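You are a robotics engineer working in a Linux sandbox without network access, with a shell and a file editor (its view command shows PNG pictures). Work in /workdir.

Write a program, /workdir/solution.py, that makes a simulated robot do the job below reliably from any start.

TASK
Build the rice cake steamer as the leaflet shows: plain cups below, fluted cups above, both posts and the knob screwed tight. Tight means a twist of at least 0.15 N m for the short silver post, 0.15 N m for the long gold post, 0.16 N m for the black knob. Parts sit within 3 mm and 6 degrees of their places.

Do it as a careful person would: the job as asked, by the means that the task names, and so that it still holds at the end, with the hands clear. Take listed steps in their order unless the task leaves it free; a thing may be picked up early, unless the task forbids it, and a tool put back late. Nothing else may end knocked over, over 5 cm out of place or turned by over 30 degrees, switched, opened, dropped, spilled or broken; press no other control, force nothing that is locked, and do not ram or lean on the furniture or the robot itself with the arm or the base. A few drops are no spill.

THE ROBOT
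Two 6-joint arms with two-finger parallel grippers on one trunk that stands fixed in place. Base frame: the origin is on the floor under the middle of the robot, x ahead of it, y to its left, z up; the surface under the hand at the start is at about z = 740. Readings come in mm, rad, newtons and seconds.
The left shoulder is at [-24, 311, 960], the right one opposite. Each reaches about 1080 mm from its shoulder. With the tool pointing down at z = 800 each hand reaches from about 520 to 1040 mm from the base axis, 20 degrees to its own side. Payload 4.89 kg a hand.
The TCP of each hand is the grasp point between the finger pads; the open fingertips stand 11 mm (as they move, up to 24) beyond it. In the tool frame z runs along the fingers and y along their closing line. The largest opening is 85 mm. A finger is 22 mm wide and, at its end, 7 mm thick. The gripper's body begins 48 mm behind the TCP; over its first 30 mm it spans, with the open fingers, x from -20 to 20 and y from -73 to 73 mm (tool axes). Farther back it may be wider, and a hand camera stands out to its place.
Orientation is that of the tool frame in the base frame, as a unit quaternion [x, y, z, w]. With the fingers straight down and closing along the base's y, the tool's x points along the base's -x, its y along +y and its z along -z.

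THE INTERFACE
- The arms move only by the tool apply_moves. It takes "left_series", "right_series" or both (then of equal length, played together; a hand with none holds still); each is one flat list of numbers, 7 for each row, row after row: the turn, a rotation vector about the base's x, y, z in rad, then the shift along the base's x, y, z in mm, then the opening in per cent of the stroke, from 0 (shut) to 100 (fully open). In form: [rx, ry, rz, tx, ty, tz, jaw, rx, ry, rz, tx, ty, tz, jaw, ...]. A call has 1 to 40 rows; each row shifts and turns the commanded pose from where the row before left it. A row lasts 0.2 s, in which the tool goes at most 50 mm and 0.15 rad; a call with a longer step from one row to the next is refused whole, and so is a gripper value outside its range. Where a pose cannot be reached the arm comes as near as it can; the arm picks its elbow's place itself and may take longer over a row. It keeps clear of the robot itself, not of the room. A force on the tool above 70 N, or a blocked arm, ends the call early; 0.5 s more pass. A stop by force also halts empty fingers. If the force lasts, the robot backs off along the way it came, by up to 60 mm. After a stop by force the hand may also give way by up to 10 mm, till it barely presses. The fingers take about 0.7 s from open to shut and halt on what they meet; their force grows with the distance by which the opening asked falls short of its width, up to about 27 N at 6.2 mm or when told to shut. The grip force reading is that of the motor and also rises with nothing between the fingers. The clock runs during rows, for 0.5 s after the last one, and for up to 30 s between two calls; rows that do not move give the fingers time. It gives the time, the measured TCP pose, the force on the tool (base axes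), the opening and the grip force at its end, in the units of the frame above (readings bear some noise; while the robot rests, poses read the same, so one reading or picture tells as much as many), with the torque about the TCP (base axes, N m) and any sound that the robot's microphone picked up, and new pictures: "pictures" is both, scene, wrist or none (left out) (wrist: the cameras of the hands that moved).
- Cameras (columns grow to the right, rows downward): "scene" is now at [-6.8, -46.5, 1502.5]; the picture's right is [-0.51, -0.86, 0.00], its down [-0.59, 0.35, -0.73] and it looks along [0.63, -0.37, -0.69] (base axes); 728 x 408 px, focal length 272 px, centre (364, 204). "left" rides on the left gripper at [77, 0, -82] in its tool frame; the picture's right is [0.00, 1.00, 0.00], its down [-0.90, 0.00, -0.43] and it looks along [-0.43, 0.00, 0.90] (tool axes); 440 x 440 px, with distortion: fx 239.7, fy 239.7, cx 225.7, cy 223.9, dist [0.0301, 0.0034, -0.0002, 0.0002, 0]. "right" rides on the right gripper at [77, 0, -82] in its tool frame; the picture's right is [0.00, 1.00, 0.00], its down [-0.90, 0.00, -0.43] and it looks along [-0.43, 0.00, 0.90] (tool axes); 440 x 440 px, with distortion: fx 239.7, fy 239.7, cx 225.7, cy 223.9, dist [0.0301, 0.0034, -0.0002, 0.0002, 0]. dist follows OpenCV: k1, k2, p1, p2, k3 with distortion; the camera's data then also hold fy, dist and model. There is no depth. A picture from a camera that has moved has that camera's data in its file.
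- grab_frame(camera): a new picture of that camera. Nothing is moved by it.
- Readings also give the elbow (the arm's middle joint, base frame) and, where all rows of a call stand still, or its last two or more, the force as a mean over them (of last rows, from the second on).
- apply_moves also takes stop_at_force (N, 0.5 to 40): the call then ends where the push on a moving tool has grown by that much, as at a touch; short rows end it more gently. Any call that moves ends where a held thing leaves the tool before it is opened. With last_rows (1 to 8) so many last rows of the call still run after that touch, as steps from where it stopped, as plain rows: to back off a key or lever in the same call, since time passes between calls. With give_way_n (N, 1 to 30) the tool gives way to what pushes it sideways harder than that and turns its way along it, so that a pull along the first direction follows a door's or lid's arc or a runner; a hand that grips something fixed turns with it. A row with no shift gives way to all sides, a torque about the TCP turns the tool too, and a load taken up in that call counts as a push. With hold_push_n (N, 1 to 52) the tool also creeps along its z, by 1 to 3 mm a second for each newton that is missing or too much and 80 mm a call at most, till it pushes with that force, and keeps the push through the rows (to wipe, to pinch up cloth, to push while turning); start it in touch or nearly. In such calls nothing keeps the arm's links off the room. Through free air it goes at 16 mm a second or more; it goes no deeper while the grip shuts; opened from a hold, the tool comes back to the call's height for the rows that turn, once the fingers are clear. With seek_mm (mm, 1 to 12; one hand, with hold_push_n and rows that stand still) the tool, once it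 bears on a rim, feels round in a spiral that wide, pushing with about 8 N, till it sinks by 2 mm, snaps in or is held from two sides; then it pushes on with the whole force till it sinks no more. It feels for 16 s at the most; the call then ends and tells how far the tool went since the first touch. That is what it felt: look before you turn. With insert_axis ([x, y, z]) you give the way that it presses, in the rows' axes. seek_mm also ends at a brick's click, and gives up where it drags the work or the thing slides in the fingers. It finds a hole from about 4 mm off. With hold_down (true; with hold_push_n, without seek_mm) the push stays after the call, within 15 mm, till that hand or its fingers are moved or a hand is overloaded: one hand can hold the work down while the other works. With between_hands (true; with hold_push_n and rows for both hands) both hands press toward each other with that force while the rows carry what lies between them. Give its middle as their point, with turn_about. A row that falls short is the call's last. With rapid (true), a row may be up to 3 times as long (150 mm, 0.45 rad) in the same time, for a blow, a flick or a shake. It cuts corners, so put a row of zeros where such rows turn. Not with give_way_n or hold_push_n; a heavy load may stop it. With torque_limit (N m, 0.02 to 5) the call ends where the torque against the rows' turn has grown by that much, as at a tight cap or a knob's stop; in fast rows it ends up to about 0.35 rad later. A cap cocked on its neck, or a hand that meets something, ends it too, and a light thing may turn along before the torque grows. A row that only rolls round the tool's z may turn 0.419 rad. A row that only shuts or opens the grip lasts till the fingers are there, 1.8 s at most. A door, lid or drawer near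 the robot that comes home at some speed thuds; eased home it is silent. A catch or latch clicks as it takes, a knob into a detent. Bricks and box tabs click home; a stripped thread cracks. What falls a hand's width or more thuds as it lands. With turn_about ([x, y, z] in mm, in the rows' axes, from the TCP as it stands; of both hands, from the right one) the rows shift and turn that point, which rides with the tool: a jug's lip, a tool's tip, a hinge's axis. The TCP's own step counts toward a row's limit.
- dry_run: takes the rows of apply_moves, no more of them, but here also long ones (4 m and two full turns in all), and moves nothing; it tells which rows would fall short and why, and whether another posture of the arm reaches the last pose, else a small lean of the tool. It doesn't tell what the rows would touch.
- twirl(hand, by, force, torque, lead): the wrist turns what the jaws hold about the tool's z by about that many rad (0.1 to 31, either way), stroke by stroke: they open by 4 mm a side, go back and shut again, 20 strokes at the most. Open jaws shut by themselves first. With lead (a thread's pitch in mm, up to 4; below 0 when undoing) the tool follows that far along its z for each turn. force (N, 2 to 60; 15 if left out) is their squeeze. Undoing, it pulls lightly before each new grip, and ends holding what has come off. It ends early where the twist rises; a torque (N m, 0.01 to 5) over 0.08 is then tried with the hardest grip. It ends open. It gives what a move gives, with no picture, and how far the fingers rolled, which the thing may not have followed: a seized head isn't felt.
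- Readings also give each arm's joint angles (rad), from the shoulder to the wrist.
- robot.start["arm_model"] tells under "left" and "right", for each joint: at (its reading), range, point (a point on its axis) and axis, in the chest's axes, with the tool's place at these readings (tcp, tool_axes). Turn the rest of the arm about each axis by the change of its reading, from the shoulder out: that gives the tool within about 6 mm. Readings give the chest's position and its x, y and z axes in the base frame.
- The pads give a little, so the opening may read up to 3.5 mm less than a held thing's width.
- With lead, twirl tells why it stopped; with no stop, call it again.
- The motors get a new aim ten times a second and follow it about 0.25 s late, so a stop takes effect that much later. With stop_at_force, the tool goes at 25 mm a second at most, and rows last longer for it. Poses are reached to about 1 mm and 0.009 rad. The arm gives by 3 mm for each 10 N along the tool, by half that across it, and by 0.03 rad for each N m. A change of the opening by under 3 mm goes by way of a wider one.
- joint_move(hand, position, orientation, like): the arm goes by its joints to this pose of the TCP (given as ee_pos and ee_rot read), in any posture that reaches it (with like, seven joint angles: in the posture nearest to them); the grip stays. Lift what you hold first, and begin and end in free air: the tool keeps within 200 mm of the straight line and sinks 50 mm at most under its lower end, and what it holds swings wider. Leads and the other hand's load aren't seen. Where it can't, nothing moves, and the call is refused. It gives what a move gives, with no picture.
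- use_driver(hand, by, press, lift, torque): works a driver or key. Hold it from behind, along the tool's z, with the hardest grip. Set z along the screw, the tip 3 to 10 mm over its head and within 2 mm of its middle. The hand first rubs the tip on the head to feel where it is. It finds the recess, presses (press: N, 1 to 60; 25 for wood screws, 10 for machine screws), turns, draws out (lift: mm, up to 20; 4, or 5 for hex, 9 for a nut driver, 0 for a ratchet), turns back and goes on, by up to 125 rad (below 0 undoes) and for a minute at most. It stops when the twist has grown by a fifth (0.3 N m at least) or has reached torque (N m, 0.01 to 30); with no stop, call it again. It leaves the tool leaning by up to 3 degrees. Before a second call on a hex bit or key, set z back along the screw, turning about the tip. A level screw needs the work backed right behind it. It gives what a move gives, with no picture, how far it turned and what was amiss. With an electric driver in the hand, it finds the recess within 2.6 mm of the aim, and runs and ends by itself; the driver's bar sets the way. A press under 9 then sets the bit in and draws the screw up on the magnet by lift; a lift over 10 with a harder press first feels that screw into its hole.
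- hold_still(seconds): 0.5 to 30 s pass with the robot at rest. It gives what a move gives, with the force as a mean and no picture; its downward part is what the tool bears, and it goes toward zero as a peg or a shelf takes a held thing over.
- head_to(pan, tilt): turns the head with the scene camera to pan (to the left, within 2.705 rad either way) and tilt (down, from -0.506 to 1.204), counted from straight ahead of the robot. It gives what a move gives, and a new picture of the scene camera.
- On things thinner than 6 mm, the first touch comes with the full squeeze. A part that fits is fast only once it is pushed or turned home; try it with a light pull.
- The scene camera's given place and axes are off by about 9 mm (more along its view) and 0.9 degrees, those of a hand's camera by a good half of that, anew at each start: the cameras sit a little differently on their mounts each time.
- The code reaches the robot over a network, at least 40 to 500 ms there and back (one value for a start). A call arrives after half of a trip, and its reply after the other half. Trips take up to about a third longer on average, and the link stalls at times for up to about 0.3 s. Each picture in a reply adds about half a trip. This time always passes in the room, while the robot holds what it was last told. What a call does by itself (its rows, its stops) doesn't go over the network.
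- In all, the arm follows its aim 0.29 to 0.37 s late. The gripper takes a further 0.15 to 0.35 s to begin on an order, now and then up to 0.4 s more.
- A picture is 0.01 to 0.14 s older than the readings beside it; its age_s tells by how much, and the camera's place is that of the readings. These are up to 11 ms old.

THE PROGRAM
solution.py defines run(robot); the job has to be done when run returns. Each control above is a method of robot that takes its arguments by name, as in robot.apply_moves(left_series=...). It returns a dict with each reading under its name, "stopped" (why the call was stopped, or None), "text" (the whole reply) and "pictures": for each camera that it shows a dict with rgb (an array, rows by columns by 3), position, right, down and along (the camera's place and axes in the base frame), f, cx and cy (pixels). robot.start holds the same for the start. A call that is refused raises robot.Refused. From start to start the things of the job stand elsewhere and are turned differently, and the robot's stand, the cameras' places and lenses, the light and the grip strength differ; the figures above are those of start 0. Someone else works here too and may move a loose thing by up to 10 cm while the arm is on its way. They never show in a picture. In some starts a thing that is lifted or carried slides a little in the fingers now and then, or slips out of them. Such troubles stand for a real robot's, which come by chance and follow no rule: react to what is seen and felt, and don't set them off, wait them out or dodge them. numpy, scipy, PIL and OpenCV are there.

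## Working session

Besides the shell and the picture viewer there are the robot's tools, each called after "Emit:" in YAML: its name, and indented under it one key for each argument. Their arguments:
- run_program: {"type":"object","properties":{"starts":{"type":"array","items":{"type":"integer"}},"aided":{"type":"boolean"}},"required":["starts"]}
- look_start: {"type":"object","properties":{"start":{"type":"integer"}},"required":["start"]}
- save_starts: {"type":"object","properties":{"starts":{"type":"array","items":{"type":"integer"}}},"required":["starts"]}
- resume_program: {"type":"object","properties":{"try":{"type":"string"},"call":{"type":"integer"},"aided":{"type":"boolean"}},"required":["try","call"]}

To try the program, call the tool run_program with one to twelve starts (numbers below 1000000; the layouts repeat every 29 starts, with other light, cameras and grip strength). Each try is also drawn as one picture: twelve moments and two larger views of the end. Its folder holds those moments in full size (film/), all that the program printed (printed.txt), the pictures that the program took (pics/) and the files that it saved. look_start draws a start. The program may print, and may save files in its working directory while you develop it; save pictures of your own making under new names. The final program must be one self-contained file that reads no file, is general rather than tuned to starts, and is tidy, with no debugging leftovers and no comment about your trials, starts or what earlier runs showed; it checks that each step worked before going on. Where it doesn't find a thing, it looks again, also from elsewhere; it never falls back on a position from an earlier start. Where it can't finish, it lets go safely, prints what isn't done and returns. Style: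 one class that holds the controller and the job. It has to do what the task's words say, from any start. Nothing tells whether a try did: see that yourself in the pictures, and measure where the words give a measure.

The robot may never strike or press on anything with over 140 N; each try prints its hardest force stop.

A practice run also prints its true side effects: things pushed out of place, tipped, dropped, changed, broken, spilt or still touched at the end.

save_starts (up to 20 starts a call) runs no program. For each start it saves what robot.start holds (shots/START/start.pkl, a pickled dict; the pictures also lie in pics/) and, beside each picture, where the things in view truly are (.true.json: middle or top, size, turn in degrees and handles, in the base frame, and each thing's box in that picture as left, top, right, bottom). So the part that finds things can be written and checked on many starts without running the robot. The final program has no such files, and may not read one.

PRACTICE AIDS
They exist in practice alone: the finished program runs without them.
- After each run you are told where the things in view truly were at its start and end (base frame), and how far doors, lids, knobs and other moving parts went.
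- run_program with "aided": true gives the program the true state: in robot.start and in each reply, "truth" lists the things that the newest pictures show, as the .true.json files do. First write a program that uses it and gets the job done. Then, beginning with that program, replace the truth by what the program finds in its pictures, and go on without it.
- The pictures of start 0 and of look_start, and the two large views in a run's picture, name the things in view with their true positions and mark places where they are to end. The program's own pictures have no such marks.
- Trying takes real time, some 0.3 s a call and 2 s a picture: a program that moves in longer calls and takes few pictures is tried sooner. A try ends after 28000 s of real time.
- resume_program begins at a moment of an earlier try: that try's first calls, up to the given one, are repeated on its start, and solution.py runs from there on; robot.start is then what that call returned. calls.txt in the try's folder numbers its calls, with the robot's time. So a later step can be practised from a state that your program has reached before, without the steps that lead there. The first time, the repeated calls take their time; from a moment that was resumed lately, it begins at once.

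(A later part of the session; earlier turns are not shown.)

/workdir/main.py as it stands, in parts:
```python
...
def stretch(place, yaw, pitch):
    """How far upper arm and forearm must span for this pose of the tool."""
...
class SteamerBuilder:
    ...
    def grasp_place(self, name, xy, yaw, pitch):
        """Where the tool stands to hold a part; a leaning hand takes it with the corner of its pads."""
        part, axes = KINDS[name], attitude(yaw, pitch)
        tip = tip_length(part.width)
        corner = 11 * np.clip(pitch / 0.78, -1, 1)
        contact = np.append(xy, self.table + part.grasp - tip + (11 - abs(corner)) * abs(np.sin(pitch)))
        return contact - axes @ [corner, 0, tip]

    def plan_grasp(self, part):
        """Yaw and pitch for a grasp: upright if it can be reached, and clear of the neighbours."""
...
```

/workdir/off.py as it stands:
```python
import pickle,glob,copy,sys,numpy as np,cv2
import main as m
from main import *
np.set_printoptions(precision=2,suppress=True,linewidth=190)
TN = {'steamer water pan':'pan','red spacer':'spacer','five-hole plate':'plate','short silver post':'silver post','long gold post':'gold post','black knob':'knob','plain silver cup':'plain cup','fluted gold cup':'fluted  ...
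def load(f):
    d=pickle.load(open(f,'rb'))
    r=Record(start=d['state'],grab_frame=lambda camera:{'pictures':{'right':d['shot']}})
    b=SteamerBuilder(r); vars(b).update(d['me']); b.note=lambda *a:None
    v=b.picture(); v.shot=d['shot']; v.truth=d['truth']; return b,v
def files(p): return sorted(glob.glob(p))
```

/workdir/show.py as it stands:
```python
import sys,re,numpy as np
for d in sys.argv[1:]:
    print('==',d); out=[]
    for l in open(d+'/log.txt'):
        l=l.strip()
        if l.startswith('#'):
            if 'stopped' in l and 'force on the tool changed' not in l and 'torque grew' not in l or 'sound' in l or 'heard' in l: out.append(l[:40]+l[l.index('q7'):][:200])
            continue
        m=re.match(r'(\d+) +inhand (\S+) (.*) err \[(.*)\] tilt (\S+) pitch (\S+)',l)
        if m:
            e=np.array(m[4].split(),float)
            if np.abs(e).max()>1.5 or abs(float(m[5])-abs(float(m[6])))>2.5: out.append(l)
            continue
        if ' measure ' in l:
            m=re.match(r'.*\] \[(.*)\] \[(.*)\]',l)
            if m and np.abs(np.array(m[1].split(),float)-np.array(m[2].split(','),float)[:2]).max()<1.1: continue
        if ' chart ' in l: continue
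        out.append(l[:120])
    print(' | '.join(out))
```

Emit:
run_program:
  starts: [3,1,4,9]
  aided: true

```text
start 3: the program ran to its end; ended at 507 s after 232 calls; force stops 0; side effects: none; picture: runs/016_start3/film.png
truly, at the start (base frame, mm): steamer water pan middle [772.0, -481.0, 770.0], turned -144.0 degrees; red spacer middle [694.0, -376.0, 752.0], turned 13.0 degrees; five-hole plate middle [933.0, -346.0, 748.0], turned -135.0 degrees; plain silver cup middle [571.0, -365.0, 753.0], turned 121.0 degrees; plain silver cup middle [720.0, -326.0, 753.0], turned -130.0 degrees; plain silver cup middle [469.0, -467.0, 753.0], turned 24.0 degrees; plain silver cup middle [367.0, -490.0, 753.0], turned 110.0 degrees; plain silver cup middle [346.0, -600.0, 753.0], turned 75.0 degrees; five-hole plate middle [866.0, -129.0, 748.0], turned 59.0 degrees; fluted gold cup middle [676.0, -268.0, 753.0], turned 19.0 degrees; fluted gold cup middle [609.0, -437.0, 753.0], turned 153.0 degrees; fluted gold cup middle [434.0, -714.0, 753.0], turned 12.0 degrees; fluted gold cup middle [480.0, -576.0, 753.0], turned -140.0 degrees; fluted gold cup middle [530.0, -749.0, 753.0], turned -58.0 degrees; cone drip cover middle [626.0, -633.0, 759.0], turned 135.0 degrees; short silver post middle [750.0, -218.0, 771.0], turned -72.0 degrees
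truly, at the end (base frame, mm): steamer water pan middle [778.0, -478.0, 770.0], turned -145.0 degrees; red spacer middle [778.0, -478.0, 760.0], turned 70.0 degrees; five-hole plate middle [933.0, -346.0, 748.0], turned -135.0 degrees; plain silver cup middle [734.0, -451.0, 775.0], turned 163.0 degrees; plain silver cup middle [738.0, -512.0, 775.0], turned -60.0 degrees; five-hole plate middle [778.0, -479.0, 780.0], turned 58.0 degrees; fluted gold cup middle [676.0, -268.0, 753.0], turned 19.0 degrees; fluted gold cup middle [609.0, -437.0, 753.0], turned 153.0 degrees; fluted gold cup middle [434.0, -714.0, 753.0], turned 12.0 degrees; fluted gold cup middle [530.0, -749.0, 753.0], turned -58.0 degrees; cone drip cover middle [626.0, -633.0, 759.0], turned 135.0 degrees; short silver post middle [778.0, -478.0, 819.0], turned -83.0 degrees; long gold post middle [534.0, -427.0, 776.0], turned -151.0 degrees; carrying handle middle [1110.0, -177.0, 778.0], turned -135.0 degrees; carrying handle middle [1143.0, -144.0, 778.0], turned -135.0 degrees; wiper middle [1038.0, 0.0, 751.0]
Setback: no plain cup could be picked up.
ile "solution.py", line 891, in run
    try: d.build()
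         ~~~~~~~^^
  File "solution.py", line 834, in build
    self.fill('plain cup')
    ~~~~~~~~~^^^^^^^^^^^^^
  File "solution.py", line 826, in fill
    self.persist(self.place_cup, name, hole)
    ~~~~~~~~~~~~^^^^^^^^^^^^^^^^^^^^^^^^^^^^
  File "solution.py", line 813, in persist
    return step(*arguments)
  File "solution.py", line 798, in place_cup
    self.fetch(name)
    ~~~~~~~~~~^^^^^^
  File "solution.py", line 665, in fetch
    raise RuntimeError(f'no {name} could be picked up')
RuntimeError: no plain cup could be picked up

start 1: the program ran to its end; ended at 236 s after 99 calls; force stops 0; side effects: none; picture: runs/016_start1/film.png
truly, at the start (base frame, mm): steamer water pan middle [764.0, -483.0, 770.0], turned -145.0 degrees; red spacer middle [1055.0, -250.0, 752.0], turned -73.0 degrees; five-hole plate middle [933.0, -346.0, 748.0], turned -135.0 degrees; plain silver cup middle [603.0, -308.0, 753.0], turned -53.0 degrees; plain silver cup middle [512.0, -389.0, 753.0], turned 131.0 degrees; plain silver cup middle [361.0, -584.0, 753.0], turned -40.0 degrees; plain silver cup middle [420.0, -519.0, 753.0], turned 162.0 degrees; plain silver cup middle [410.0, -717.0, 753.0], turned -48.0 degrees; five-hole plate middle [884.0, -156.0, 748.0], turned -110.0 degrees; fluted gold cup middle [626.0, -389.0, 753.0], turned 1.0 degrees; fluted gold cup middle [576.0, -457.0, 753.0], turned 162.0 degrees; fluted gold cup middle [496.0, -559.0, 753.0], turned 162.0 degrees; fluted gold cup middle [451.0, -625.0, 753.0], turned 76.0 degrees; fluted gold cup middle [497.0, -740.0, 753.0], turned 55.0 degrees; cone drip cover middle [632.0, -637.0, 759.0], turned 137.0 degrees; short silver post middle [667.0, -292.0, 771.0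], turned -29.0 degrees
truly, at the end (base frame, mm): steamer water pan middle [764.0, -483.0, 770.0], turned -145.0 degrees; red spacer middle [1055.0, -250.0, 752.0], turned -73.0 degrees; five-hole plate middle [933.0, -346.0, 748.0], turned -135.0 degrees; plain silver cup middle [603.0, -308.0, 753.0], turned -53.0 degrees; plain silver cup middle [512.0, -389.0, 753.0], turned 131.0 degrees; plain silver cup middle [361.0, -584.0, 753.0], turned -40.0 degrees; plain silver cup middle [420.0, -519.0, 753.0], turned 162.0 degrees; plain silver cup middle [410.0, -717.0, 753.0], turned -48.0 degrees; five-hole plate middle [884.0, -156.0, 748.0], turned -110.0 degrees; fluted gold cup middle [626.0, -389.0, 753.0], turned 1.0 degrees; fluted gold cup middle [496.0, -559.0, 753.0], turned 162.0 degrees; fluted gold cup middle [451.0, -625.0, 753.0], turned 76.0 degrees; fluted gold cup middle [497.0, -740.0, 753.0], turned 55.0 degrees; cone drip cover middle [632.0, -637.0, 759.0], turned 137.0 degrees; short silver post middle [667.0, -292.0, 771.0], turned -29.0 degrees; long gold post middle [731.0, -281.0, 776.0], turned -10.0 degrees
Setback: no spacer could be picked up.
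Traceback (most recent call last):
  File "solution.py", line 891, in run
    try: d.build()
         ~~~~~~~^^
  File "solution.py", line 831, in build
    self.persist(self.slide_on, 'spacer', 8)
    ~~~~~~~~~~~~^^^^^^^^^^^^^^^^^^^^^^^^^^^^
  File "solution.py", line 813, in persist
    return step(*arguments)
  File "solution.py", line 734, in slide_on
    self.fetch(name)
    ~~~~~~~~~~^^^^^^
  File "solution.py", line 665, in fetch
    raise RuntimeError(f'no {name} could be picked up')
RuntimeError: no spacer could be picked up

start 4: the program ran to its end; ended at 545 s after 251 calls; force stops 0; side effects: sb leaflet was pushed out of place; picture: runs/016_start4/film.png
truly, at the start (base frame, mm): steamer water pan middle [770.0, -497.0, 770.0], turned -134.0 degrees; red spacer middle [922.0, -260.0, 752.0], turned -63.0 degrees; five-hole plate middle [1053.0, -313.0, 748.0], turned 132.0 degrees; plain silver cup middle [615.0, -388.0, 753.0], turned 84.0 degrees; plain silver cup middle [512.0, -422.0, 753.0], turned -7.0 degrees; plain silver cup middle [741.0, -263.0, 753.0], turned 161.0 degrees; plain silver cup middle [436.0, -506.0, 753.0], turned -164.0 degrees; plain silver cup middle [391.0, -570.0, 753.0], turned -160.0 degrees; five-hole plate middle [854.0, -105.0, 748.0], turned 146.0 degrees; fluted gold cup middle [708.0, -345.0, 753.0], turned -153.0 degrees; fluted gold cup middle [595.0, -468.0, 753.0], turned 138.0 degrees; fluted gold cup middle [315.0, -630.0, 753.0], turned -101.0 degrees; fluted gold cup middle [509.0, -539.0, 753.0], turned -38.0 degrees; fluted gold cup middle [409.0, -671.0, 753.0], turned -71.0 degrees; cone drip cover middle [614.0, -640.0, 759.0], turned 140.0 degrees; short silver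 post middle [953.0, -366.0, 771.0], turned 137.0 degrees
truly, at the end (base frame, mm): steamer water pan middle [773.0, -496.0, 770.0], turned -134.0 degrees; red spacer middle [773.0, -496.0, 760.0], turned -63.0 degrees; five-hole plate middle [723.0, -705.0, 754.0], turned 54.0 degrees; plain silver cup middle [744.0, -538.0, 774.0], turned 180.0 degrees; plain silver cup middle [724.0, -480.0, 774.0], turned 9.0 degrees; plain silver cup middle [805.0, -537.0, 775.0], turned 142.0 degrees; plain silver cup middle [773.0, -444.0, 775.0], turned 139.0 degrees; plain silver cup middle [823.0, -479.0, 775.0], turned -143.0 degrees; five-hole plate middle [773.0, -496.0, 780.0], turned 145.0 degrees; fluted gold cup middle [708.0, -345.0, 753.0], turned -153.0 degrees; fluted gold cup middle [595.0, -468.0, 753.0], turned 138.0 degrees; fluted gold cup middle [315.0, -630.0, 753.0], turned -101.0 degrees; fluted gold cup middle [409.0, -671.0, 753.0], turned -71.0 degrees; cone drip cover middle [614.0, -640.0, 759.0], turned 140.0 degrees; long gold post middle [901.0, -376.0, 776.0], turned -32.0 degrees; black knob middle [789.0, -327.0, 752.0], turned -122.0 degrees
Setback: the plate slipped out of the fingers.
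Setback: no plate could be picked up.
Traceback (most recent call last):
  File "solution.py", line 891, in run
    try: d.build()
         ~~~~~~~^^
  File "solution.py", line 835, in build
    self.persist(self.slide_on, 'plate', 82)
    ~~~~~~~~~~~~^^^^^^^^^^^^^^^^^^^^^^^^^^^^
  File "solution.py", line 813, in persist
    return step(*arguments)
  File "solution.py", line 734, in slide_on
    self.fetch(name)
    ~~~~~~~~~~^^^^^^
  File "solution.py", line 665, in fetch
    raise RuntimeError(f'no {name} could be picked up')
RuntimeError: no plate could be picked up

start 9: the program ran to its end; ended at 922 s after 581 calls; force stops 0; side effects: none; picture: runs/016_start9/film.png
truly, at the start (base frame, mm): steamer water pan middle [750.0, -502.0, 770.0], turned -134.0 degrees; red spacer middle [1016.0, -309.0, 752.0], turned -64.0 degrees; five-hole plate middle [891.0, -374.0, 748.0], turned -138.0 degrees; plain silver cup middle [565.0, -382.0, 753.0], turned -102.0 degrees; plain silver cup middle [466.0, -430.0, 753.0], turned 149.0 degrees; plain silver cup middle [464.0, -592.0, 753.0], turned 131.0 degrees; plain silver cup middle [424.0, -521.0, 753.0], turned -46.0 degrees; plain silver cup middle [404.0, -655.0, 753.0], turned 170.0 degrees; five-hole plate middle [820.0, -180.0, 748.0], turned 127.0 degrees; fluted gold cup middle [613.0, -447.0, 753.0], turned 134.0 degrees; fluted gold cup middle [623.0, -297.0, 753.0], turned -28.0 degrees; fluted gold cup middle [497.0, -724.0, 753.0], turned -88.0 degrees; fluted gold cup middle [538.0, -538.0, 753.0], turned -45.0 degrees; fluted gold cup middle [332.0, -736.0, 753.0], turned -151.0 degrees; cone drip cover middle [607.0, -647.0, 759.0], turned -136.0 degrees; short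 silver post middle [656.0, -362.0, 771.0], turned 120.0 degrees
truly, at the end (base frame, mm): steamer water pan middle [758.0, -506.0, 770.0], turned -139.0 degrees; five-hole plate middle [759.0, -505.0, 830.0], turned -172.0 degrees; plain silver cup middle [712.0, -531.0, 773.0], turned -31.0 degrees; plain silver cup middle [720.0, -470.0, 775.0], turned 122.0 degrees; plain silver cup middle [780.0, -459.0, 773.0], turned 93.0 degrees; five-hole plate middle [758.0, -506.0, 780.0], turned 119.0 degrees; fluted gold cup middle [723.0, -468.0, 825.0], turned -159.0 degrees; fluted gold cup middle [712.0, -528.0, 825.0], turned 45.0 degrees; cone drip cover middle [758.0, -505.0, 879.0], turned -148.0 degrees; short silver post middle [758.0, -506.0, 819.0], turned 100.0 degrees; long gold post middle [758.0, -506.0, 874.0], turned 137.0 degrees; black knob middle [758.0, -506.0, 911.0], turned -178.0 degrees; leaflet middle [892.0, -659.0, 873.0], turned -135.0 degrees
Setback: the cup does not go into its hole.
Setback: the plate slipped out of the fingers.
```

```bash
cd /workdir && python3 show.py runs/016_start3 runs/016_start1
```

```text
== runs/016_start3
23 calib True 739.27 [-0.8 -4.7  5.8] [-1.2 10.3 -8.7] | 25 support spacer 0.93 -0.04 | 28 support spacer 0.90 0.01 | 28 at [ 0.   1.  -0.5] [-0.1 -0.4] | 33 pan [ 772.4 -480.5] 1.00 0.23 [ 772. -480.] 0.97 | 37 lowered -0.30 | 42 pan [ 771.7 -479.9] 1.00 0.34 [ 772.4 -480.5] 0.98 | 44 support plate 0.97 0.17 | 47 support plate 0.91 0.03 | 47 at [ 1.2 -0.3  0.5] [0.5 0. ] | 52 pan [ 772.  -480.2] 0.96 0.00 [ 769.7 -479.9] 0.83 | 56 lowered 0.09 | 61 pan [ 772.  -480.6] 1.00 0.44 [ 771.7 -481.9] 0.97 | 63 support silver post 0.94 -0.02 | 66 support silver post 0.90 -0.07 | 66 at [0.8 0.8 0.5] [ 0.2 -0.3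] | 71 pan [ 772.2 -480.6] 1.00 0.40 [ 772.  -480.6] 0.98 | 75 lowered 8.20 | 76 push -0.10 | 106 screwed 25.34 -1.50 [0, 3, 3, 12, 15, 16, 12, 20, 23] | 110 pan [ 775.6 -481. ] 1.00 0.29 [ 776.2 -480.6] 0.98 | 112 support plain cup 1.00 0.27 | 115 support plain cup 1.00 0.15 | 115 at [-0.4 -0.5 -0.3] [ 0.5 -0.2] | 120   inhand find_stack plain cup err [-0.7 -0.2 -1.9] tilt 1 pitch -0.28 | 120 pan [ 775.4 -480.9] 1.00 0.25 [ 775.6 -481. ] 0.99 | 120 dots 4.50 0.04 6 | 120 holes -1.84 -0.52 | 124 cup 0.40 | 129 support plain cup 1.00 0.32 | 132 support plain cup 1.00 0.17 | 132 measure plain cup [ 469.6 -466.7] [ 470.3 -466.6] [469.0, -467.0, 753.0] | 132 at [ 0.3  1.  -1.2] [0.7 0. ] | 137 pan [ 776.5 -480. ] 1.00 0.39 [ 777.4 -480.9] 0.97 | 137 dots 4.50 0.05 6 | 137 holes 0.65 -0.18 | 141 cup 0.41 | 146 support plain cup 1.00 0.26 | 149 support plain cup 1.00 0.09 | 149 at [0.5 0.3 0. ] [ 0.  -0.2] | 154 pan [ 776.9 -479.4] 1.00 0.38 [ 776.5 -480. ] 0.98 | 154 dots 4.50 0.07 6 | 154 holes -0.31 -0.87 | 158 cup 0.20 | 163 support plain cup 1.00 0.31 | 166 support plain cup 1.00 0.05 | 166 at [-1.7 -0.3  0.6] [-0.2 -0.3] | 171 pan [ 776.7 -479.2] 1.00 0.38 [ 776.9 -479.4] 0.99 | 171 dots 4.50 0.08 6 | 171 holes -0.11 -0.76 | 175 cup -0.00 | 180 support plain cup 0.18 -1.21 | 180 measure plain cup [ 296. -722.] None [367.0, -490.0, 753.0] | 182 support plain cup 0.26 -0.48 | 182 measure plain cup [ 388. -802.] None [367.0, -490.0, 753.0] | 184 support plain cup 0.19 -0.54 | 184 measure plain cup [ 298. -722.] None [367.0, -490.0, 753.0] | 188 support plain cup 0.00 -0.50 | 188 measure plain cup [ 326. -948.] None [367.0, -490.0, 753.0] | 190 support plain cup 0.19 0.15 | 190 measure plain cup [ 374. -824.] None [367.0, -490.0, 753.0] | 194 support plain cup 0.15 0.96 | 194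 measure plain cup [ 296. -722.] None [367.0, -490.0, 753.0] | 210 support plain cup 0.21 -0.72 | 210 measure plain cup [ 296. -722.] None [367.0, -490.0, 753.0] | 212 support plain cup 0.31 -0.40 | 212 measure plain cup [ 390. -802.] None [367.0, -490.0, 753.0] | 214 support plain cup 0.17 -0.53 | 214 measure plain cup [ 298. -722.] None [367.0, -490.0, 753.0] | 218 support plain cup 0.00 0.50 | 218 measure plain cup [ 320. -944.] None [367.0, -490.0, 753.0] | 230 SETBACK no plain cup could be picked up
== runs/016_start1
23 calib True 740.60 [-4.   3.1 13.1] [-1.  15.7  0.9] | 25 support spacer 0.98 0.02 | 28 support spacer 0.99 0.06 | 28 at [-105.5   67.7   77.9] [ 0.  -0.1] | 45 support spacer 0.99 -0.02 | 49 support spacer 1.00 0.01 | 49 at [-90.7 -12.  176.3] [0.1 0.5] | 67 support spacer 0.99 -0.07 | 71 support spacer 0.99 -0.03 | 71 at [-93.7  33.3 162. ] [-0.  -0.4] | 90 support spacer 1.00 -0.04 | 94 support spacer 0.99 -0.01 | 94 at [-83.2 -65.7 177. ] [-0.4 -0.7] | 97 SETBACK no spacer could be picked up
```

View /workdir/runs/016_start9/film.png

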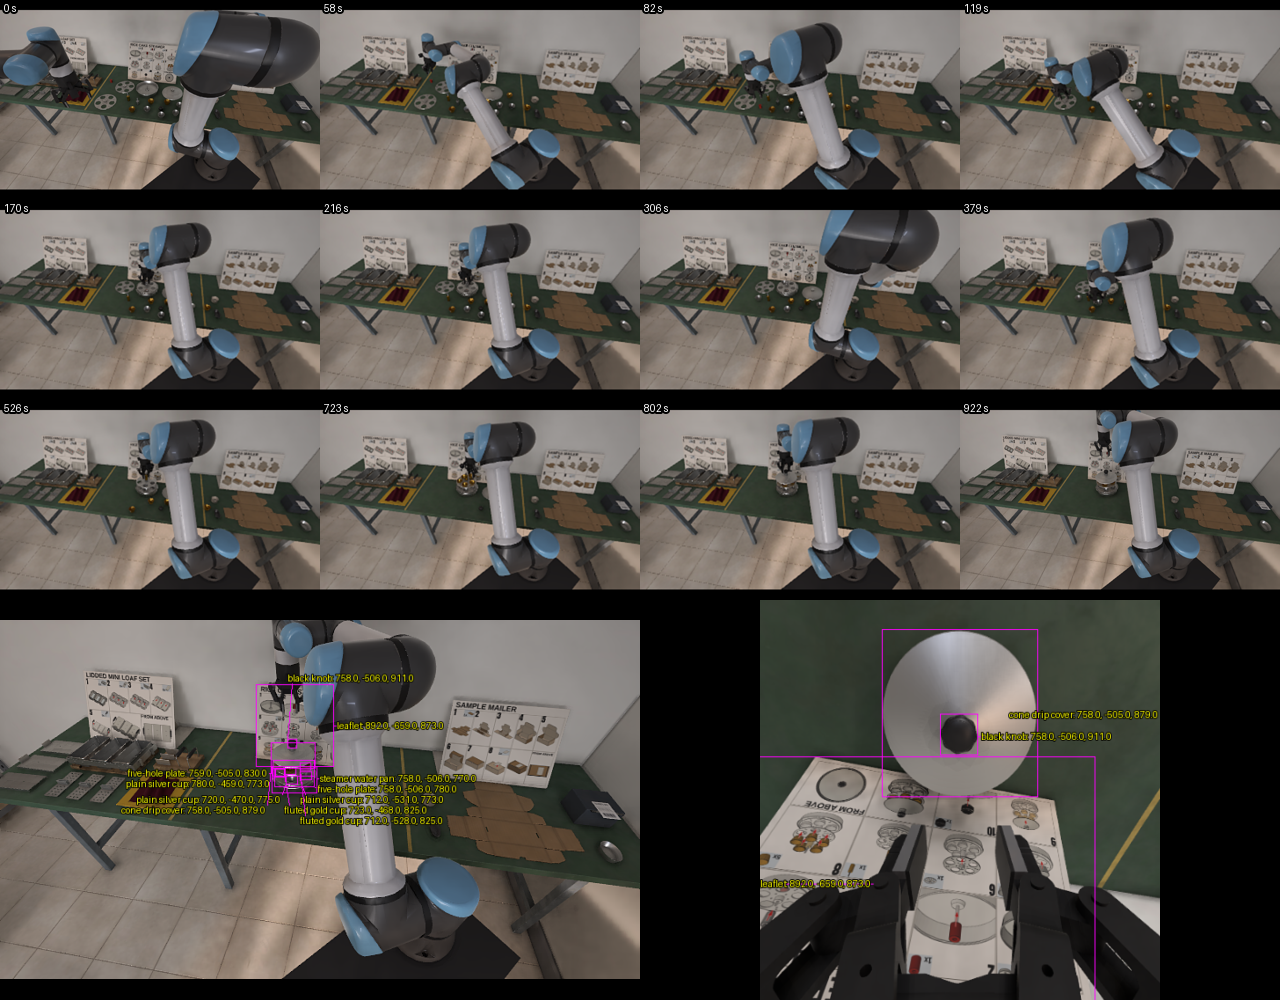

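```bash
cd /workdir && for s in 3 1 4 9; do ls -l --time-style=full-iso runs/016_start$s | awk '{print $7,$9}' | sort | sed -n '2p;$p'; done; python3 show.py runs/016_start9 | tr '|' '\n' | grep -v -e support -e ' dots' | tr '\n' '|'
```

```text
00:00:00.000000000 calls.txt
21:14:46.085449788 film
00:00:00.000000000 calls.txt
21:05:52.849431410 film
00:00:00.000000000 calls.txt
21:16:02.269452414 film
00:00:00.000000000 calls.txt
21:37:00.353495773 film
== runs/016_start9|23 calib True 740.04 [-5.4  2.4  2.2] [-10.3   1.7  -2.2] | 28 at [-0.7  0.5  0.2] [ 0.2 -0.3] | 30   inhand pick spacer err [ 6.3 -0.1  0.1] tilt 0 pitch -14.26 | 31 aside spacer [ 700. -244.] 68.63 | 40 at [ 0.5 -0.  -0.7] [ 0.1 -0. ] | 45 pan [ 749.8 -502.2] 0.99 0.33 [ 750. -502.] 0.98 | 49 lowered 52.40 | 51 push 37.90 | 53 push 0.00 | 58 pan [ 749.8 -502.4] 1.00 0.39 [ 749.8 -502.2] 0.98 | 63 at [-0.3 -1.3 -0.3] [-0.   0.4] | 68 pan [ 749.5 -502.8] 0.84 0.00 [ 747.8 -502.4] 0.76 | 72 lowered 14.20 | #74 t=139.1 thread_on<slide_on rows=3 {'q7=0.276 ['the right tool went since the first touch: [-0.9, 1.4, -13.9]', 'stopped in row 3 (right hand): it sank and bears again, or is held from two sides; the commanded pose is now the measured on | 74 push 0.00 | 79 pan [ 750.2 -502.6] 1.00 0.40 [ 749.8 -502.4] 0.98 | 84 at [ 1.  -0.2 -1.2] [0.4 0.3] | 89 pan [ 750.2 -502.3] 1.00 0.40 [ 750.2 -502.6] 0.99 | 93 lowered 8.21 | 94 push 0.10 | 130 screwed 25.71 -0.70 [0, 4, 6, 12, 13, 14, 16, 19, 10, 6, 12, 9, 15, 21, 26] | 134 pan [ 753.4 -504.1] 1.00 0.53 [ 754.2 -504.3] 0.98 | 139 at [-0.1 -0.1 -0.6] [0.1 0.4] | 144 pan [ 753.4 -503.8] 1.00 0.43 [ 753.4 -504.1] 0.98 | 144 holes -4.97 0.02 | 148 cup 1.00 | 156 at [ 0.3 -0.3 -0.4] [0.3 0.5] | 161   inhand find_stack plain cup err [ 0.1  0.2 -1.6] tilt 0 pitch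 -0.03 | 161 pan [ 754.8 -504.5] 1.00 0.43 [ 755.4 -503.8] 0.97 | 161 holes -0.48 0.50 | 166 cup 11.70 | 167 SETBACK the cup does not go into its hole | 169 aside plain cup [ 784. -268.] 71.20 | 178 at [-0.   0.  -0.1] [0.1 0.2] | 183 pan [ 755.1 -504.3] 1.00 0.38 [ 754.8 -504.5] 0.98 | 183 holes 0.09 0.41 | 187 cup -0.60 | 195 at [-0.2 -0.  -0.2] [-0.   0.4] | 200 pan [ 755.6 -505. ] 1.00 0.40 [ 755.1 -504.3] 0.97 | 200 holes -0.40 0.81 | 204 cup -0.00 | 212 measure plain cup [ 564.3 -382.2] None [646.0, -358.0, 753.0] | 212 at [ 0.1  0.4 -0.6] None | 221 at [ 0.3 -0.3 -0.6] [0.3 0.2] | 226 pan [ 756.9 -505.4] 1.00 0.39 [ 757.6 -505. ] 0.97 | 226 holes -0.50 0.31 | 230 cup -0.60 | 238 at [-0.5 -0.2  1.2] [0.2 0.4] | 243 pan [ 757.1 -505. ] 1.00 0.49 [ 756.9 -505.4] 0.97 | 243 holes 0.13 0.18 | 247 cup 0.00 | 252 pan [ 756.9 -505. ] 1.00 0.41 [ 757.1 -505. ] 0.97 | 252 holes 0.02 0.17 | 257 at [ 0.3 -0.5 -1.2] [0.4 0.2] | #261 t=435.1 move<travel rows=12  p=[848q7=0.436 ['stopped in row 9 (right hand): the held thing left the tool; the commanded pose is now the measured one'] | 261 SETBACK the plate slipped out of the fingers | 280 at [ 0.8 -0.1  0.8] [0.5 0.3] | 285 pan [ 757.  -504.7] 0.96 0.00 [ 754.9 -503. ] 0.76 | 289 lowered -0.00 | 294 pan [ 757.2 -504.7] 1.00 0.37 [ 756.9 -505. ] 0.84 | 299 at [ 0.4 -0.2 -0.7] [0.3 0.2] | 304 pan [ 757.4 -504.6] 1.00 0.37 [ 757.2 -504.7] 0.84 | 308 lowered -0.20 | 341 screwed 25.49 -0.80 [0, 6, 3, 8, 11, 9, 14, 14, 20, 18, 18, 23] | 345 pan [ 758. -504.] 1.00 0.40 [ 757.4 -504.6] 0.83 | 350 at [-2.   0.3 -0.7] [0.  0.1] | 355   inhand find_stack fluted cup err [ 0.3 -1.7 -3.5] tilt 7 pitch 0.01 | 355 pan [ 757.9 -503.9] 1.00 0.36 [ 758. -504.] 0.91 | 355 holes -4.72 0.84 | 357   inhand hold_over fluted cup err [ 0.8 -2.1 -2.9] tilt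 8 pitch -0.08 | 360 cup 0.30 | 361   inhand place_cup fluted cup err [ 0.5 -1.3 -3.6] tilt 8 pitch -0.08 | 368 at [ 0.3 -0.  -0.9] [-0.   0.2] | 373 pan [ 757.5 -504.6] 1.00 0.41 [ 757.9 -503.9] 0.85 | 373 holes -0.50 0.34 | 377 cup -1.20 | 385 at [ 0.8  0.4 -0.8] [ 0.5 -0. ] | 390 pan [ 758.  -504.7] 1.00 0.43 [ 757.5 -504.6] 0.80 | 390 holes -0.01 0.35 | 394 cup 1.10 | 402 at [ 0.8  1.  -0.6] [0.4 0.1] | 407 pan [ 757.5 -504.8] 0.98 0.46 [ 758.  -504.7] 0.76 | 407 holes 0.05 0.30 | 409   inhand hold_over fluted cup err [-0.8 -0.4 -1.2] tilt 3 pitch -0.19 | 411 cup 0.41 | 412   inhand place_cup fluted cup err [-0.2  0.1 -0.6] tilt 3 pitch -0.19 | 416 measure fluted cup [ 618. -436.] None [722.0, -467.0, 825.0] | 423 at [-0.2 -1.1  1. ] [ 0.1 -0. ] | 428 pan [ 758.9 -504.3] 1.00 0.42 [ 757.5 -502.8] 0.71 | 428 holes 0.08 0.22 | 432 cup -0.20 | 437 pan [ 758.5 -504.7] 0.97 0.43 [ 756.9 -504.3] 0.58 | 437 holes 0.18 0.04 | 442 at [-0.4 -0.   0.5] [0.1 0.2] | 447 pan [ 758.8 -504.4] 0.68 0.00 [ 750.5 -498.7] 0.85 | 452 lowered 27.80 | #454 t=760.5 thread_on<slide_on rows=3 {q7=0.281 ['the right tool went since the first touch: [1.5, -1.3, -27.9]', 'stopped in row 3 (right hand): it sank and bears again, or is held from two sides; the commanded pose is now the measured on | 454 push 0.00 | 459 pan [ 757.9 -504. ] 1.00 0.28 [ 756.5 -502.7] 0.76 | 464 at [-0.3  0.1 -0.4] [-0.6  1.2] | 469 pan [ 758.1 -503.7] 1.00 0.33 [ 757.9 -504. ] 0.75 | 473 lowered 1.90 | 577 screwed 34.08 -2.20 [0, 1, 3, 3, 2, 1, 6, 3, 3, 1, 0, 5, 6, 3, 8, 3, 3, 6, 0, 1, 5, 3, 2, -1, 1, 6, 1, 2, 3, 2, 6, 1 | 581 pan [ 758.2 -505.5] 1.00 0.34 [ 758.1 -505.7] 0.74|
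```

```bash
cd /workdir && sed -n 20,60p runs/016_start1/log.txt | cut -c1-420
```

```text
28 support spacer 0.99 0.06
28 measure spacer [1055.9 -250.5] [1055.9 -250.6] [1055.0, -250.0, 752.0]
28 at [-105.5   67.7   77.9] [ 0.  -0.1]
  #29 t=70.2 grip<pick rows=1  p=[945.5, -184.9, 850.7] F=[-0.9, -0.1, 0.6] Tz=-0.02 w=0.1 g=21.6 q7=0.653 
  #30 t=72.0 grip<pick rows=1  p=[945.5, -184.9, 850.7] F=[0.6, -0.2, 0.2] Tz=-0.01 w=35.0 g=0.0 q7=0.653 
  #31 t=74.2 shift<pick rows=6  p=[935.3, -189.5, 891.8] F=[-0.9, 0.2, 0.6] Tz=0.04 w=35.0 g=0.0 q7=0.648 
  #32 t=80.7 move<travel rows=27  p=[431.3, -731.7, 1046.6] F=[-0.2, -0.1, 0.1] Tz=0.0 w=85.1 g=0.2 q7=-0.257 
  #34 t=85.0 move<travel rows=13  p=[575.2, -418.0, 1047.2] F=[0.0, 0.0, 0.5] Tz=0.01 w=85.1 g=0.0 q7=-0.237 
  #36 t=90.1 move<travel rows=17  p=[685.1, -858.7, 1048.2] F=[0.3, 0.3, 0.3] Tz=-0.02 w=85.1 g=0.1 q7=-0.173 
  #38 t=94.3 move<travel rows=13  p=[823.9, -527.1, 1051.9] F=[-0.5, -0.6, 0.1] Tz=-0.01 w=85.1 g=0.1 q7=-0.161 
  #40 t=98.8 move<travel rows=14  p=[779.7, -156.9, 1048.2] F=[-0.4, 0.6, -0.2] Tz=0.0 w=85.1 g=0.0 q7=-0.166 
  #42 t=101.9 move<travel rows=7  p=[914.3, -268.9, 1047.8] F=[0.1, -0.1, 0.2] Tz=0.02 w=85.1 g=0.0 q7=-0.155 
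43 chart [('cover', 632, -636, 0.99), ('plate', 934, -346, 0.98), ('plate', 884, -156, 0.98), ('plain cup', 360, -584, 0.99), ('plain cup', 420, -520, 0.99), ('plain cup', 512, -390, 0.98), ('plain cup', 602, -308, 0.98), ('fluted cup', 450, -624, 0.97), ('fluted cup', 496, -560, 0.97), ('fluted cup', 626, -390, 0.96), ('fluted cup', 576, -456, 0.96), ('silver post', 666, -292, 0.95), ('knob', 720, -218, 0.95), ('flu
  #44 t=111.9 move<travel rows=37  p=[940.3, -267.1, 1004.9] F=[0.4, 0.2, -0.1] Tz=-0.01 w=34.9 g=0.0 q7=0.529 ['right hand out of reach, approached as far as the arm can: row 12 (row 12: joint 3 at its end (1 is at the shoulder); short by 5.0 mm and 0.052 rad)']
45 support spacer 0.99 -0.02
45 measure spacer [1056. -252.] [1055.1 -250.7] [1055.0, -250.0, 752.0]
  #46 t=114.6 move<pick rows=29  p=[941.0, -268.0, 1000.5] F=[-0.3, -0.4, -0.1] Tz=0.0 w=34.9 g=0.0 q7=0.564 ['right hand out of reach, approached as far as the arm can: row 3 (row 3: joint 3 at its end (1 is at the shoulder); short by 3.0 mm and 0.035 rad)']
  #47 t=117.0 shift<pick rows=40 {'stop_at_force': 5} p=[949.8, -266.9, 977.6] F=[0.9, -0.7, 0.7] Tz=0.0 w=34.9 g=0.1 q7=0.564 ['right hand out of reach, approached as far as the arm can: row 7 (row 7: joint 3 at its end (1 is at the shoulder); short by 5.0 mm and 0.0 rad)']
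  #48 t=119.9 shift<pick rows=25 {'stop_at_force': 5} p=[959.5, -264.9, 949.2] F=[0.2, 0.1, -0.4] Tz=-0.01 w=34.9 g=0.0 q7=0.565 ['right hand out of reach, approached as far as the arm can: row 9 (row 9: joint 3 at its end (1 is at the shoulder); short by 5.0 mm and 0.0 rad)']
49 support spacer 1.00 0.01
49 measure spacer [1055.1 -250.7] [1055.1 -250.1] [1055.0, -250.0, 752.0]
49 at [-90.7 -12.  176.3] [0.1 0.5]
  #50 t=122.4 grip<pick rows=1  p=[959.5, -264.8, 949.3] F=[0.5, 0.4, -0.8] Tz=0.0 w=0.2 g=23.3 q7=0.565 
  #51 t=124.3 grip<pick rows=1  p=[959.5, -264.9, 949.3] F=[-0.5, 0.1, 0.2] Tz=0.02 w=34.6 g=0.1 q7=0.565 
  #52 t=126.7 shift<pick rows=6  p=[950.4, -269.1, 988.7] F=[0.8, -0.2, -0.6] Tz=-0.01 w=34.6 g=0.0 q7=0.56 
  #53 t=132.1 move<travel rows=22  p=[474.5, -671.6, 1048.0] F=[0.4, -0.7, 0.4] Tz=-0.02 w=84.7 g=0.0 q7=-0.443 
  #55 t=136.4 move<travel rows=13  p=[568.3, -342.2, 1050.3] F=[-0.1, 0.2, 0.3] Tz=0.01 w=84.7 g=0.0 q7=-0.436 
  #57 t=141.4 move<travel rows=17  p=[742.1, -766.1, 1049.0] F=[-0.4, -0.5, 0.4] Tz=0.01 w=84.7 g=0.0 q7=-0.38 
  #59 t=145.9 move<travel rows=14  p=[844.6, -419.9, 1047.6] F=[-0.3, 0.8, 0.0] Tz=0.0 w=84.7 g=0.1 q7=-0.363 
  #61 t=150.4 move<travel rows=14  p=[734.4, -62.3, 1048.8] F=[-0.2, -0.7, -0.9] Tz=0.01 w=84.7 g=0.1 q7=-0.375 
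  #63 t=153.7 move<travel rows=8  p=[899.5, -183.2, 1051.2] F=[0.3, -0.3, -0.5] Tz=-0.01 w=84.7 g=0.0 q7=-0.435 
64 chart [('plate', 884, -156, 0.99), ('cover', 632, -636, 0.98), ('plate', 932, -346, 0.97), ('plain cup', 420, -520, 0.99), ('plain cup', 512, -390, 0.99), ('plain cup', 360, -584, 0.99), ('plain cup', 602, -308, 0.98), ('fluted cup', 496, -560, 0.97), ('fluted cup', 626, -388, 0.97), ('fluted cup', 576, -458, 0.97), ('fluted cup', 450, -626, 0.97), ('silver post', 666, -292, 0.97), ('knob', 720, -218, 0.96), ('flu
  #65 t=163.5 move<travel rows=40  p=[928.6, -202.3, 1002.9] F=[-0.8, 0.8, 0.8] Tz=-0.02 w=35.6 g=0.0 q7=0.36 ['right hand out of reach, approached as far as the arm can: row 14 (row 14: joint 3 at its end (1 is at the shoulder); short by 5.0 mm and 0.052 rad)']
  #66 t=164.8 move<travel rows=1  p=[928.6, -202.2, 1003.0] F=[0.5, 0.5, -0.4] Tz=0.01 w=35.6 g=0.0 q7=0.358 
67 support spacer 0.99 -0.07
67 measure spacer [1056. -250.] [1055.2 -250.3] [1055.0, -250.0, 752.0]
  #68 t=167.4 move<pick rows=31  p=[928.0, -202.3, 999.5] F=[-0.1, 0.0, -0.7] Tz=0.01 w=35.6 g=0.1 q7=0.389 ['right hand out of reach, approached as far as the arm can: row 3 (row 3: joint 3 at its end (1 is at the shoulder); short by 4.0 mm and 0.035 rad)']
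  #69 t=170.9 shift<pick rows=40 {'stop_at_force': 5} p=[945.3, -212.1, 961.3] F=[0.6, 0.7, -0.4] Tz=-0.01 w=35.6 g=0.1 q7=0.375 ['right hand out of reach, approached as far as the arm can: row 12 (row 12: joint 3 at its end (1 is at the shoulder); short by 5.0 mm and 0.0 rad)']
  #70 t=173.5 shift<pick rows=27 {'stop_at_force': 5} p=[956.6, -219.2, 934.9] F=[-0.3, -0.5, 0.2] Tz=0.02 w=35.6 g=0.2 q7=0.367 ['right hand out of reach, approached as far as the arm can: row 8 (row 8: joint 3 at its end (1 is at the shoulder); short by 5.0 mm and 0.0 rad)']
71 support spacer 0.99 -0.03
71 measure spacer [1055.2 -250.3] [1055.2 -250.8] [1055.0, -250.0, 752.0]
```

```bash
cd /workdir && sed -n 11,20p runs/016_start1/log.txt | cut -c1-420; python3 - <<'E'
from off import *
for f in files('runs/016_start1/v002[5-9]*'):
    b,v=load(f); print(f,b.tcp,b.angles,b.state['right_joint angles'],b.state['right_elbow'], stretch(b.tcp,*b.angles))
    p=[p for p in b.parts if p.name=='spacer'][0]; pl=b.plan_grasp(p); print(pl, b.grasp_place('spacer',p.xy,*pl))
E
python3 show.py runs/016_start4 | tr '|' '\n' | grep -v -e support -e ' dots' | tr '\n' '|'
```

```text
  #20 t=47.2 move<travel rows=18  p=[908.0, -195.7, 886.4] F=[0.0, 0.1, 0.3] Tz=0.0 w=85.2 g=0.1 q7=1.1 
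  #22 t=52.2 move<travel rows=15  p=[923.7, -159.9, 845.8] F=[-0.7, 0.0, -0.1] Tz=0.01 w=85.2 g=0.1 q7=0.14 
23 calib True 740.60 [-4.   3.1 13.1] [-1.  15.7  0.9]
23 chart [('cover', 632, -636, 0.99), ('pan', 764, -482, 0.98), ('plate', 934, -346, 0.98), ('plate', 884, -156, 0.97), ('plain cup', 420, -520, 0.99), ('plain cup', 360, -584, 0.99), ('plain cup', 512, -390, 0.98), ('fluted cup', 496, -560, 0.98), ('plain cup', 602, -308, 0.98), ('fluted cup', 450, -624, 0.97), ('fluted cup', 626, -390, 0.97), ('fluted cup', 576, -458, 0.96), ('silver post', 668, -292, 0.96), ('knob
  #24 t=63.2 move<travel rows=36  p=[941.9, -180.8, 856.1] F=[-1.5, -0.1, 0.4] Tz=-0.01 w=34.8 g=0.1 q7=0.632 ['right hand out of reach, approached as far as the arm can: row 12 (row 12: joint 3 at its end (1 is at the shoulder); short by 4.0 mm and 0.052 rad)']
25 support spacer 0.98 0.02
25 measure spacer [1056. -250.] [1055.9 -250.5] [1055.0, -250.0, 752.0]
  #26 t=66.0 move<pick rows=28  p=[941.8, -181.7, 855.6] F=[0.1, -0.3, -0.9] Tz=0.0 w=34.8 g=0.0 q7=0.658 ['right hand out of reach, approached as far as the arm can: row 3 (row 3: joint 3 at its end (1 is at the shoulder); short by 4.0 mm and 0.035 rad)']
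  #27 t=67.6 shift<pick rows=40 {'stop_at_force': 5} p=[945.6, -185.0, 850.8] F=[0.4, -0.3, -0.7] Tz=-0.01 w=34.8 g=0.1 q7=0.653 ['right hand out of reach, approached as far as the arm can: row 3 (row 3: joint 3 at its end (1 is at the shoulder); short by 6.0 mm and 0.0 rad)']
28 support spacer 0.99 0.06
runs/016_start1/v0025_pick.pkl [ 941.9 -180.8  856.1] (-0.5156827702242178, -0.009264975834970008) [0.115, 1.389, 0.0, 0.021, 1.405, 1.562, 0.632] [475.1, -364.2, 1037.1] 818.3701348089022
(-2.722205331849512, np.float64(-0.49999999999999994)) [1049.14 -252.17  772.93]
runs/016_start1/v0028_pick.pkl [ 945.6 -185.   850.8] (-0.5429142793907898, -0.009538634771221166) [0.108, 1.395, 0.0, 0.028, 1.422, 1.555, 0.653] [474.1, -370.8, 1035.0] 819.9764947505157
(-2.7225390171757784, np.float64(-0.49999999999999994)) [1051.14 -252.16  772.93]
== runs/016_start4|23 calib True 739.87 [ 1.2  7.8 -6.5] [-3.5  0.9 -5.8] | 28 at [ 0.2  0.  -0.3] [ 0.1 -0.2] | 33 pan [ 770.6 -496.8] 1.00 0.27 [ 770. -496.] 0.91 | 37 lowered 0.00 | 42 pan [ 770.5 -496.6] 1.00 0.23 [ 770.6 -496.8] 0.91 | 47 at [-0.   0.6 -0.3] [-0.5  0.1] | 49   inhand pick plate err [ 6.5  0.1 -0.4] tilt 0 pitch -25.86 | 50 aside plate [ 676. -820.] 45.70 | #51 t=119.7 move<travel rows=28  p=[707.q7=2.698 ['stopped in row 22 (right hand): the held thing left the tool; the commanded pose is now the measured one'] | 51 SETBACK the plate slipped out of the fingers | 58 at [ 0.5  0.3 -0.5] [ 0.3 -0.2] | 63 pan [ 770.4 -496.7] 0.93 0.00 [ 768.5 -496.6] 0.90 | 67 lowered 0.20 | 72 pan [ 770.9 -496.4] 1.00 0.24 [ 770.5 -496.6] 0.99 | 77 at [0.7 0.3 0.3] [ 0.6 -0.5] | 82 pan [ 771.2 -496.3] 1.00 0.29 [ 770.9 -496.4] 0.99 | 86 lowered 8.60 | #88 t=193.8 thread_on<screw_on rows=3 {'q7=0.279 ['the right tool went since the first touch: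 [-0.2, 1.1, -9.1]', 'stopped in row 3 (right hand): it sank and bears again, or is held from two sides; the commanded pose is now the measured one | 88 push -0.40 | 122 screwed 25.60 -2.71 [0, 1, 5, 7, 13, 13, 11, 10, 14, 17, 14, 12, 26] | 126 pan [ 773.3 -495.9] 1.00 0.11 [ 773.2 -496.3] 0.99 | 131 at [ 0.  -0.1 -0.7] [0.3 0.1] | 136 pan [ 773.2 -495.6] 1.00 0.21 [ 773.3 -495.9] 0.99 | 136 holes -1.28 -0.16 | 140 cup 0.60 | 148 at [-0.3 -0.3  0.3] [ 0.3 -0.4] | 153 pan [ 773.4 -495.2] 1.00 0.19 [ 773.2 -495.6] 0.99 | 153 holes 0.01 -0.17 | 157 cup -0.20 | 165 at [-0.4 -0.2 -0.3] [ 0.1 -0.1] | 170 pan [ 773.  -495.2] 1.00 0.23 [ 773.4 -495.2] 0.99 | 170 holes 0.16 -0.33 | 174 cup 0.50 | 182 at [-0.2 -0.4 -0.1] [ 0.1 -0.5] | 187 pan [ 773.3 -495.6] 1.00 0.18 [ 773.  -495.2] 0.99 | 187 holes -0.06 -0.27 | 191 cup -0.20 | 199 at [-0.  -0.3  0.3] [ 0.5 -0.5] | 204 pan [ 772.9 -495.6] 1.00 0.18 [ 773.3 -495.6] 0.99 | 204 holes -0.02 -0.25 | 208 cup -0.20 | 213 pan [ 773.5 -495.5] 1.00 0.22 [ 772.9 -495.6] 0.99 | 213 holes 0.11 -0.36 | 249 SETBACK no plate could be picked up|
```

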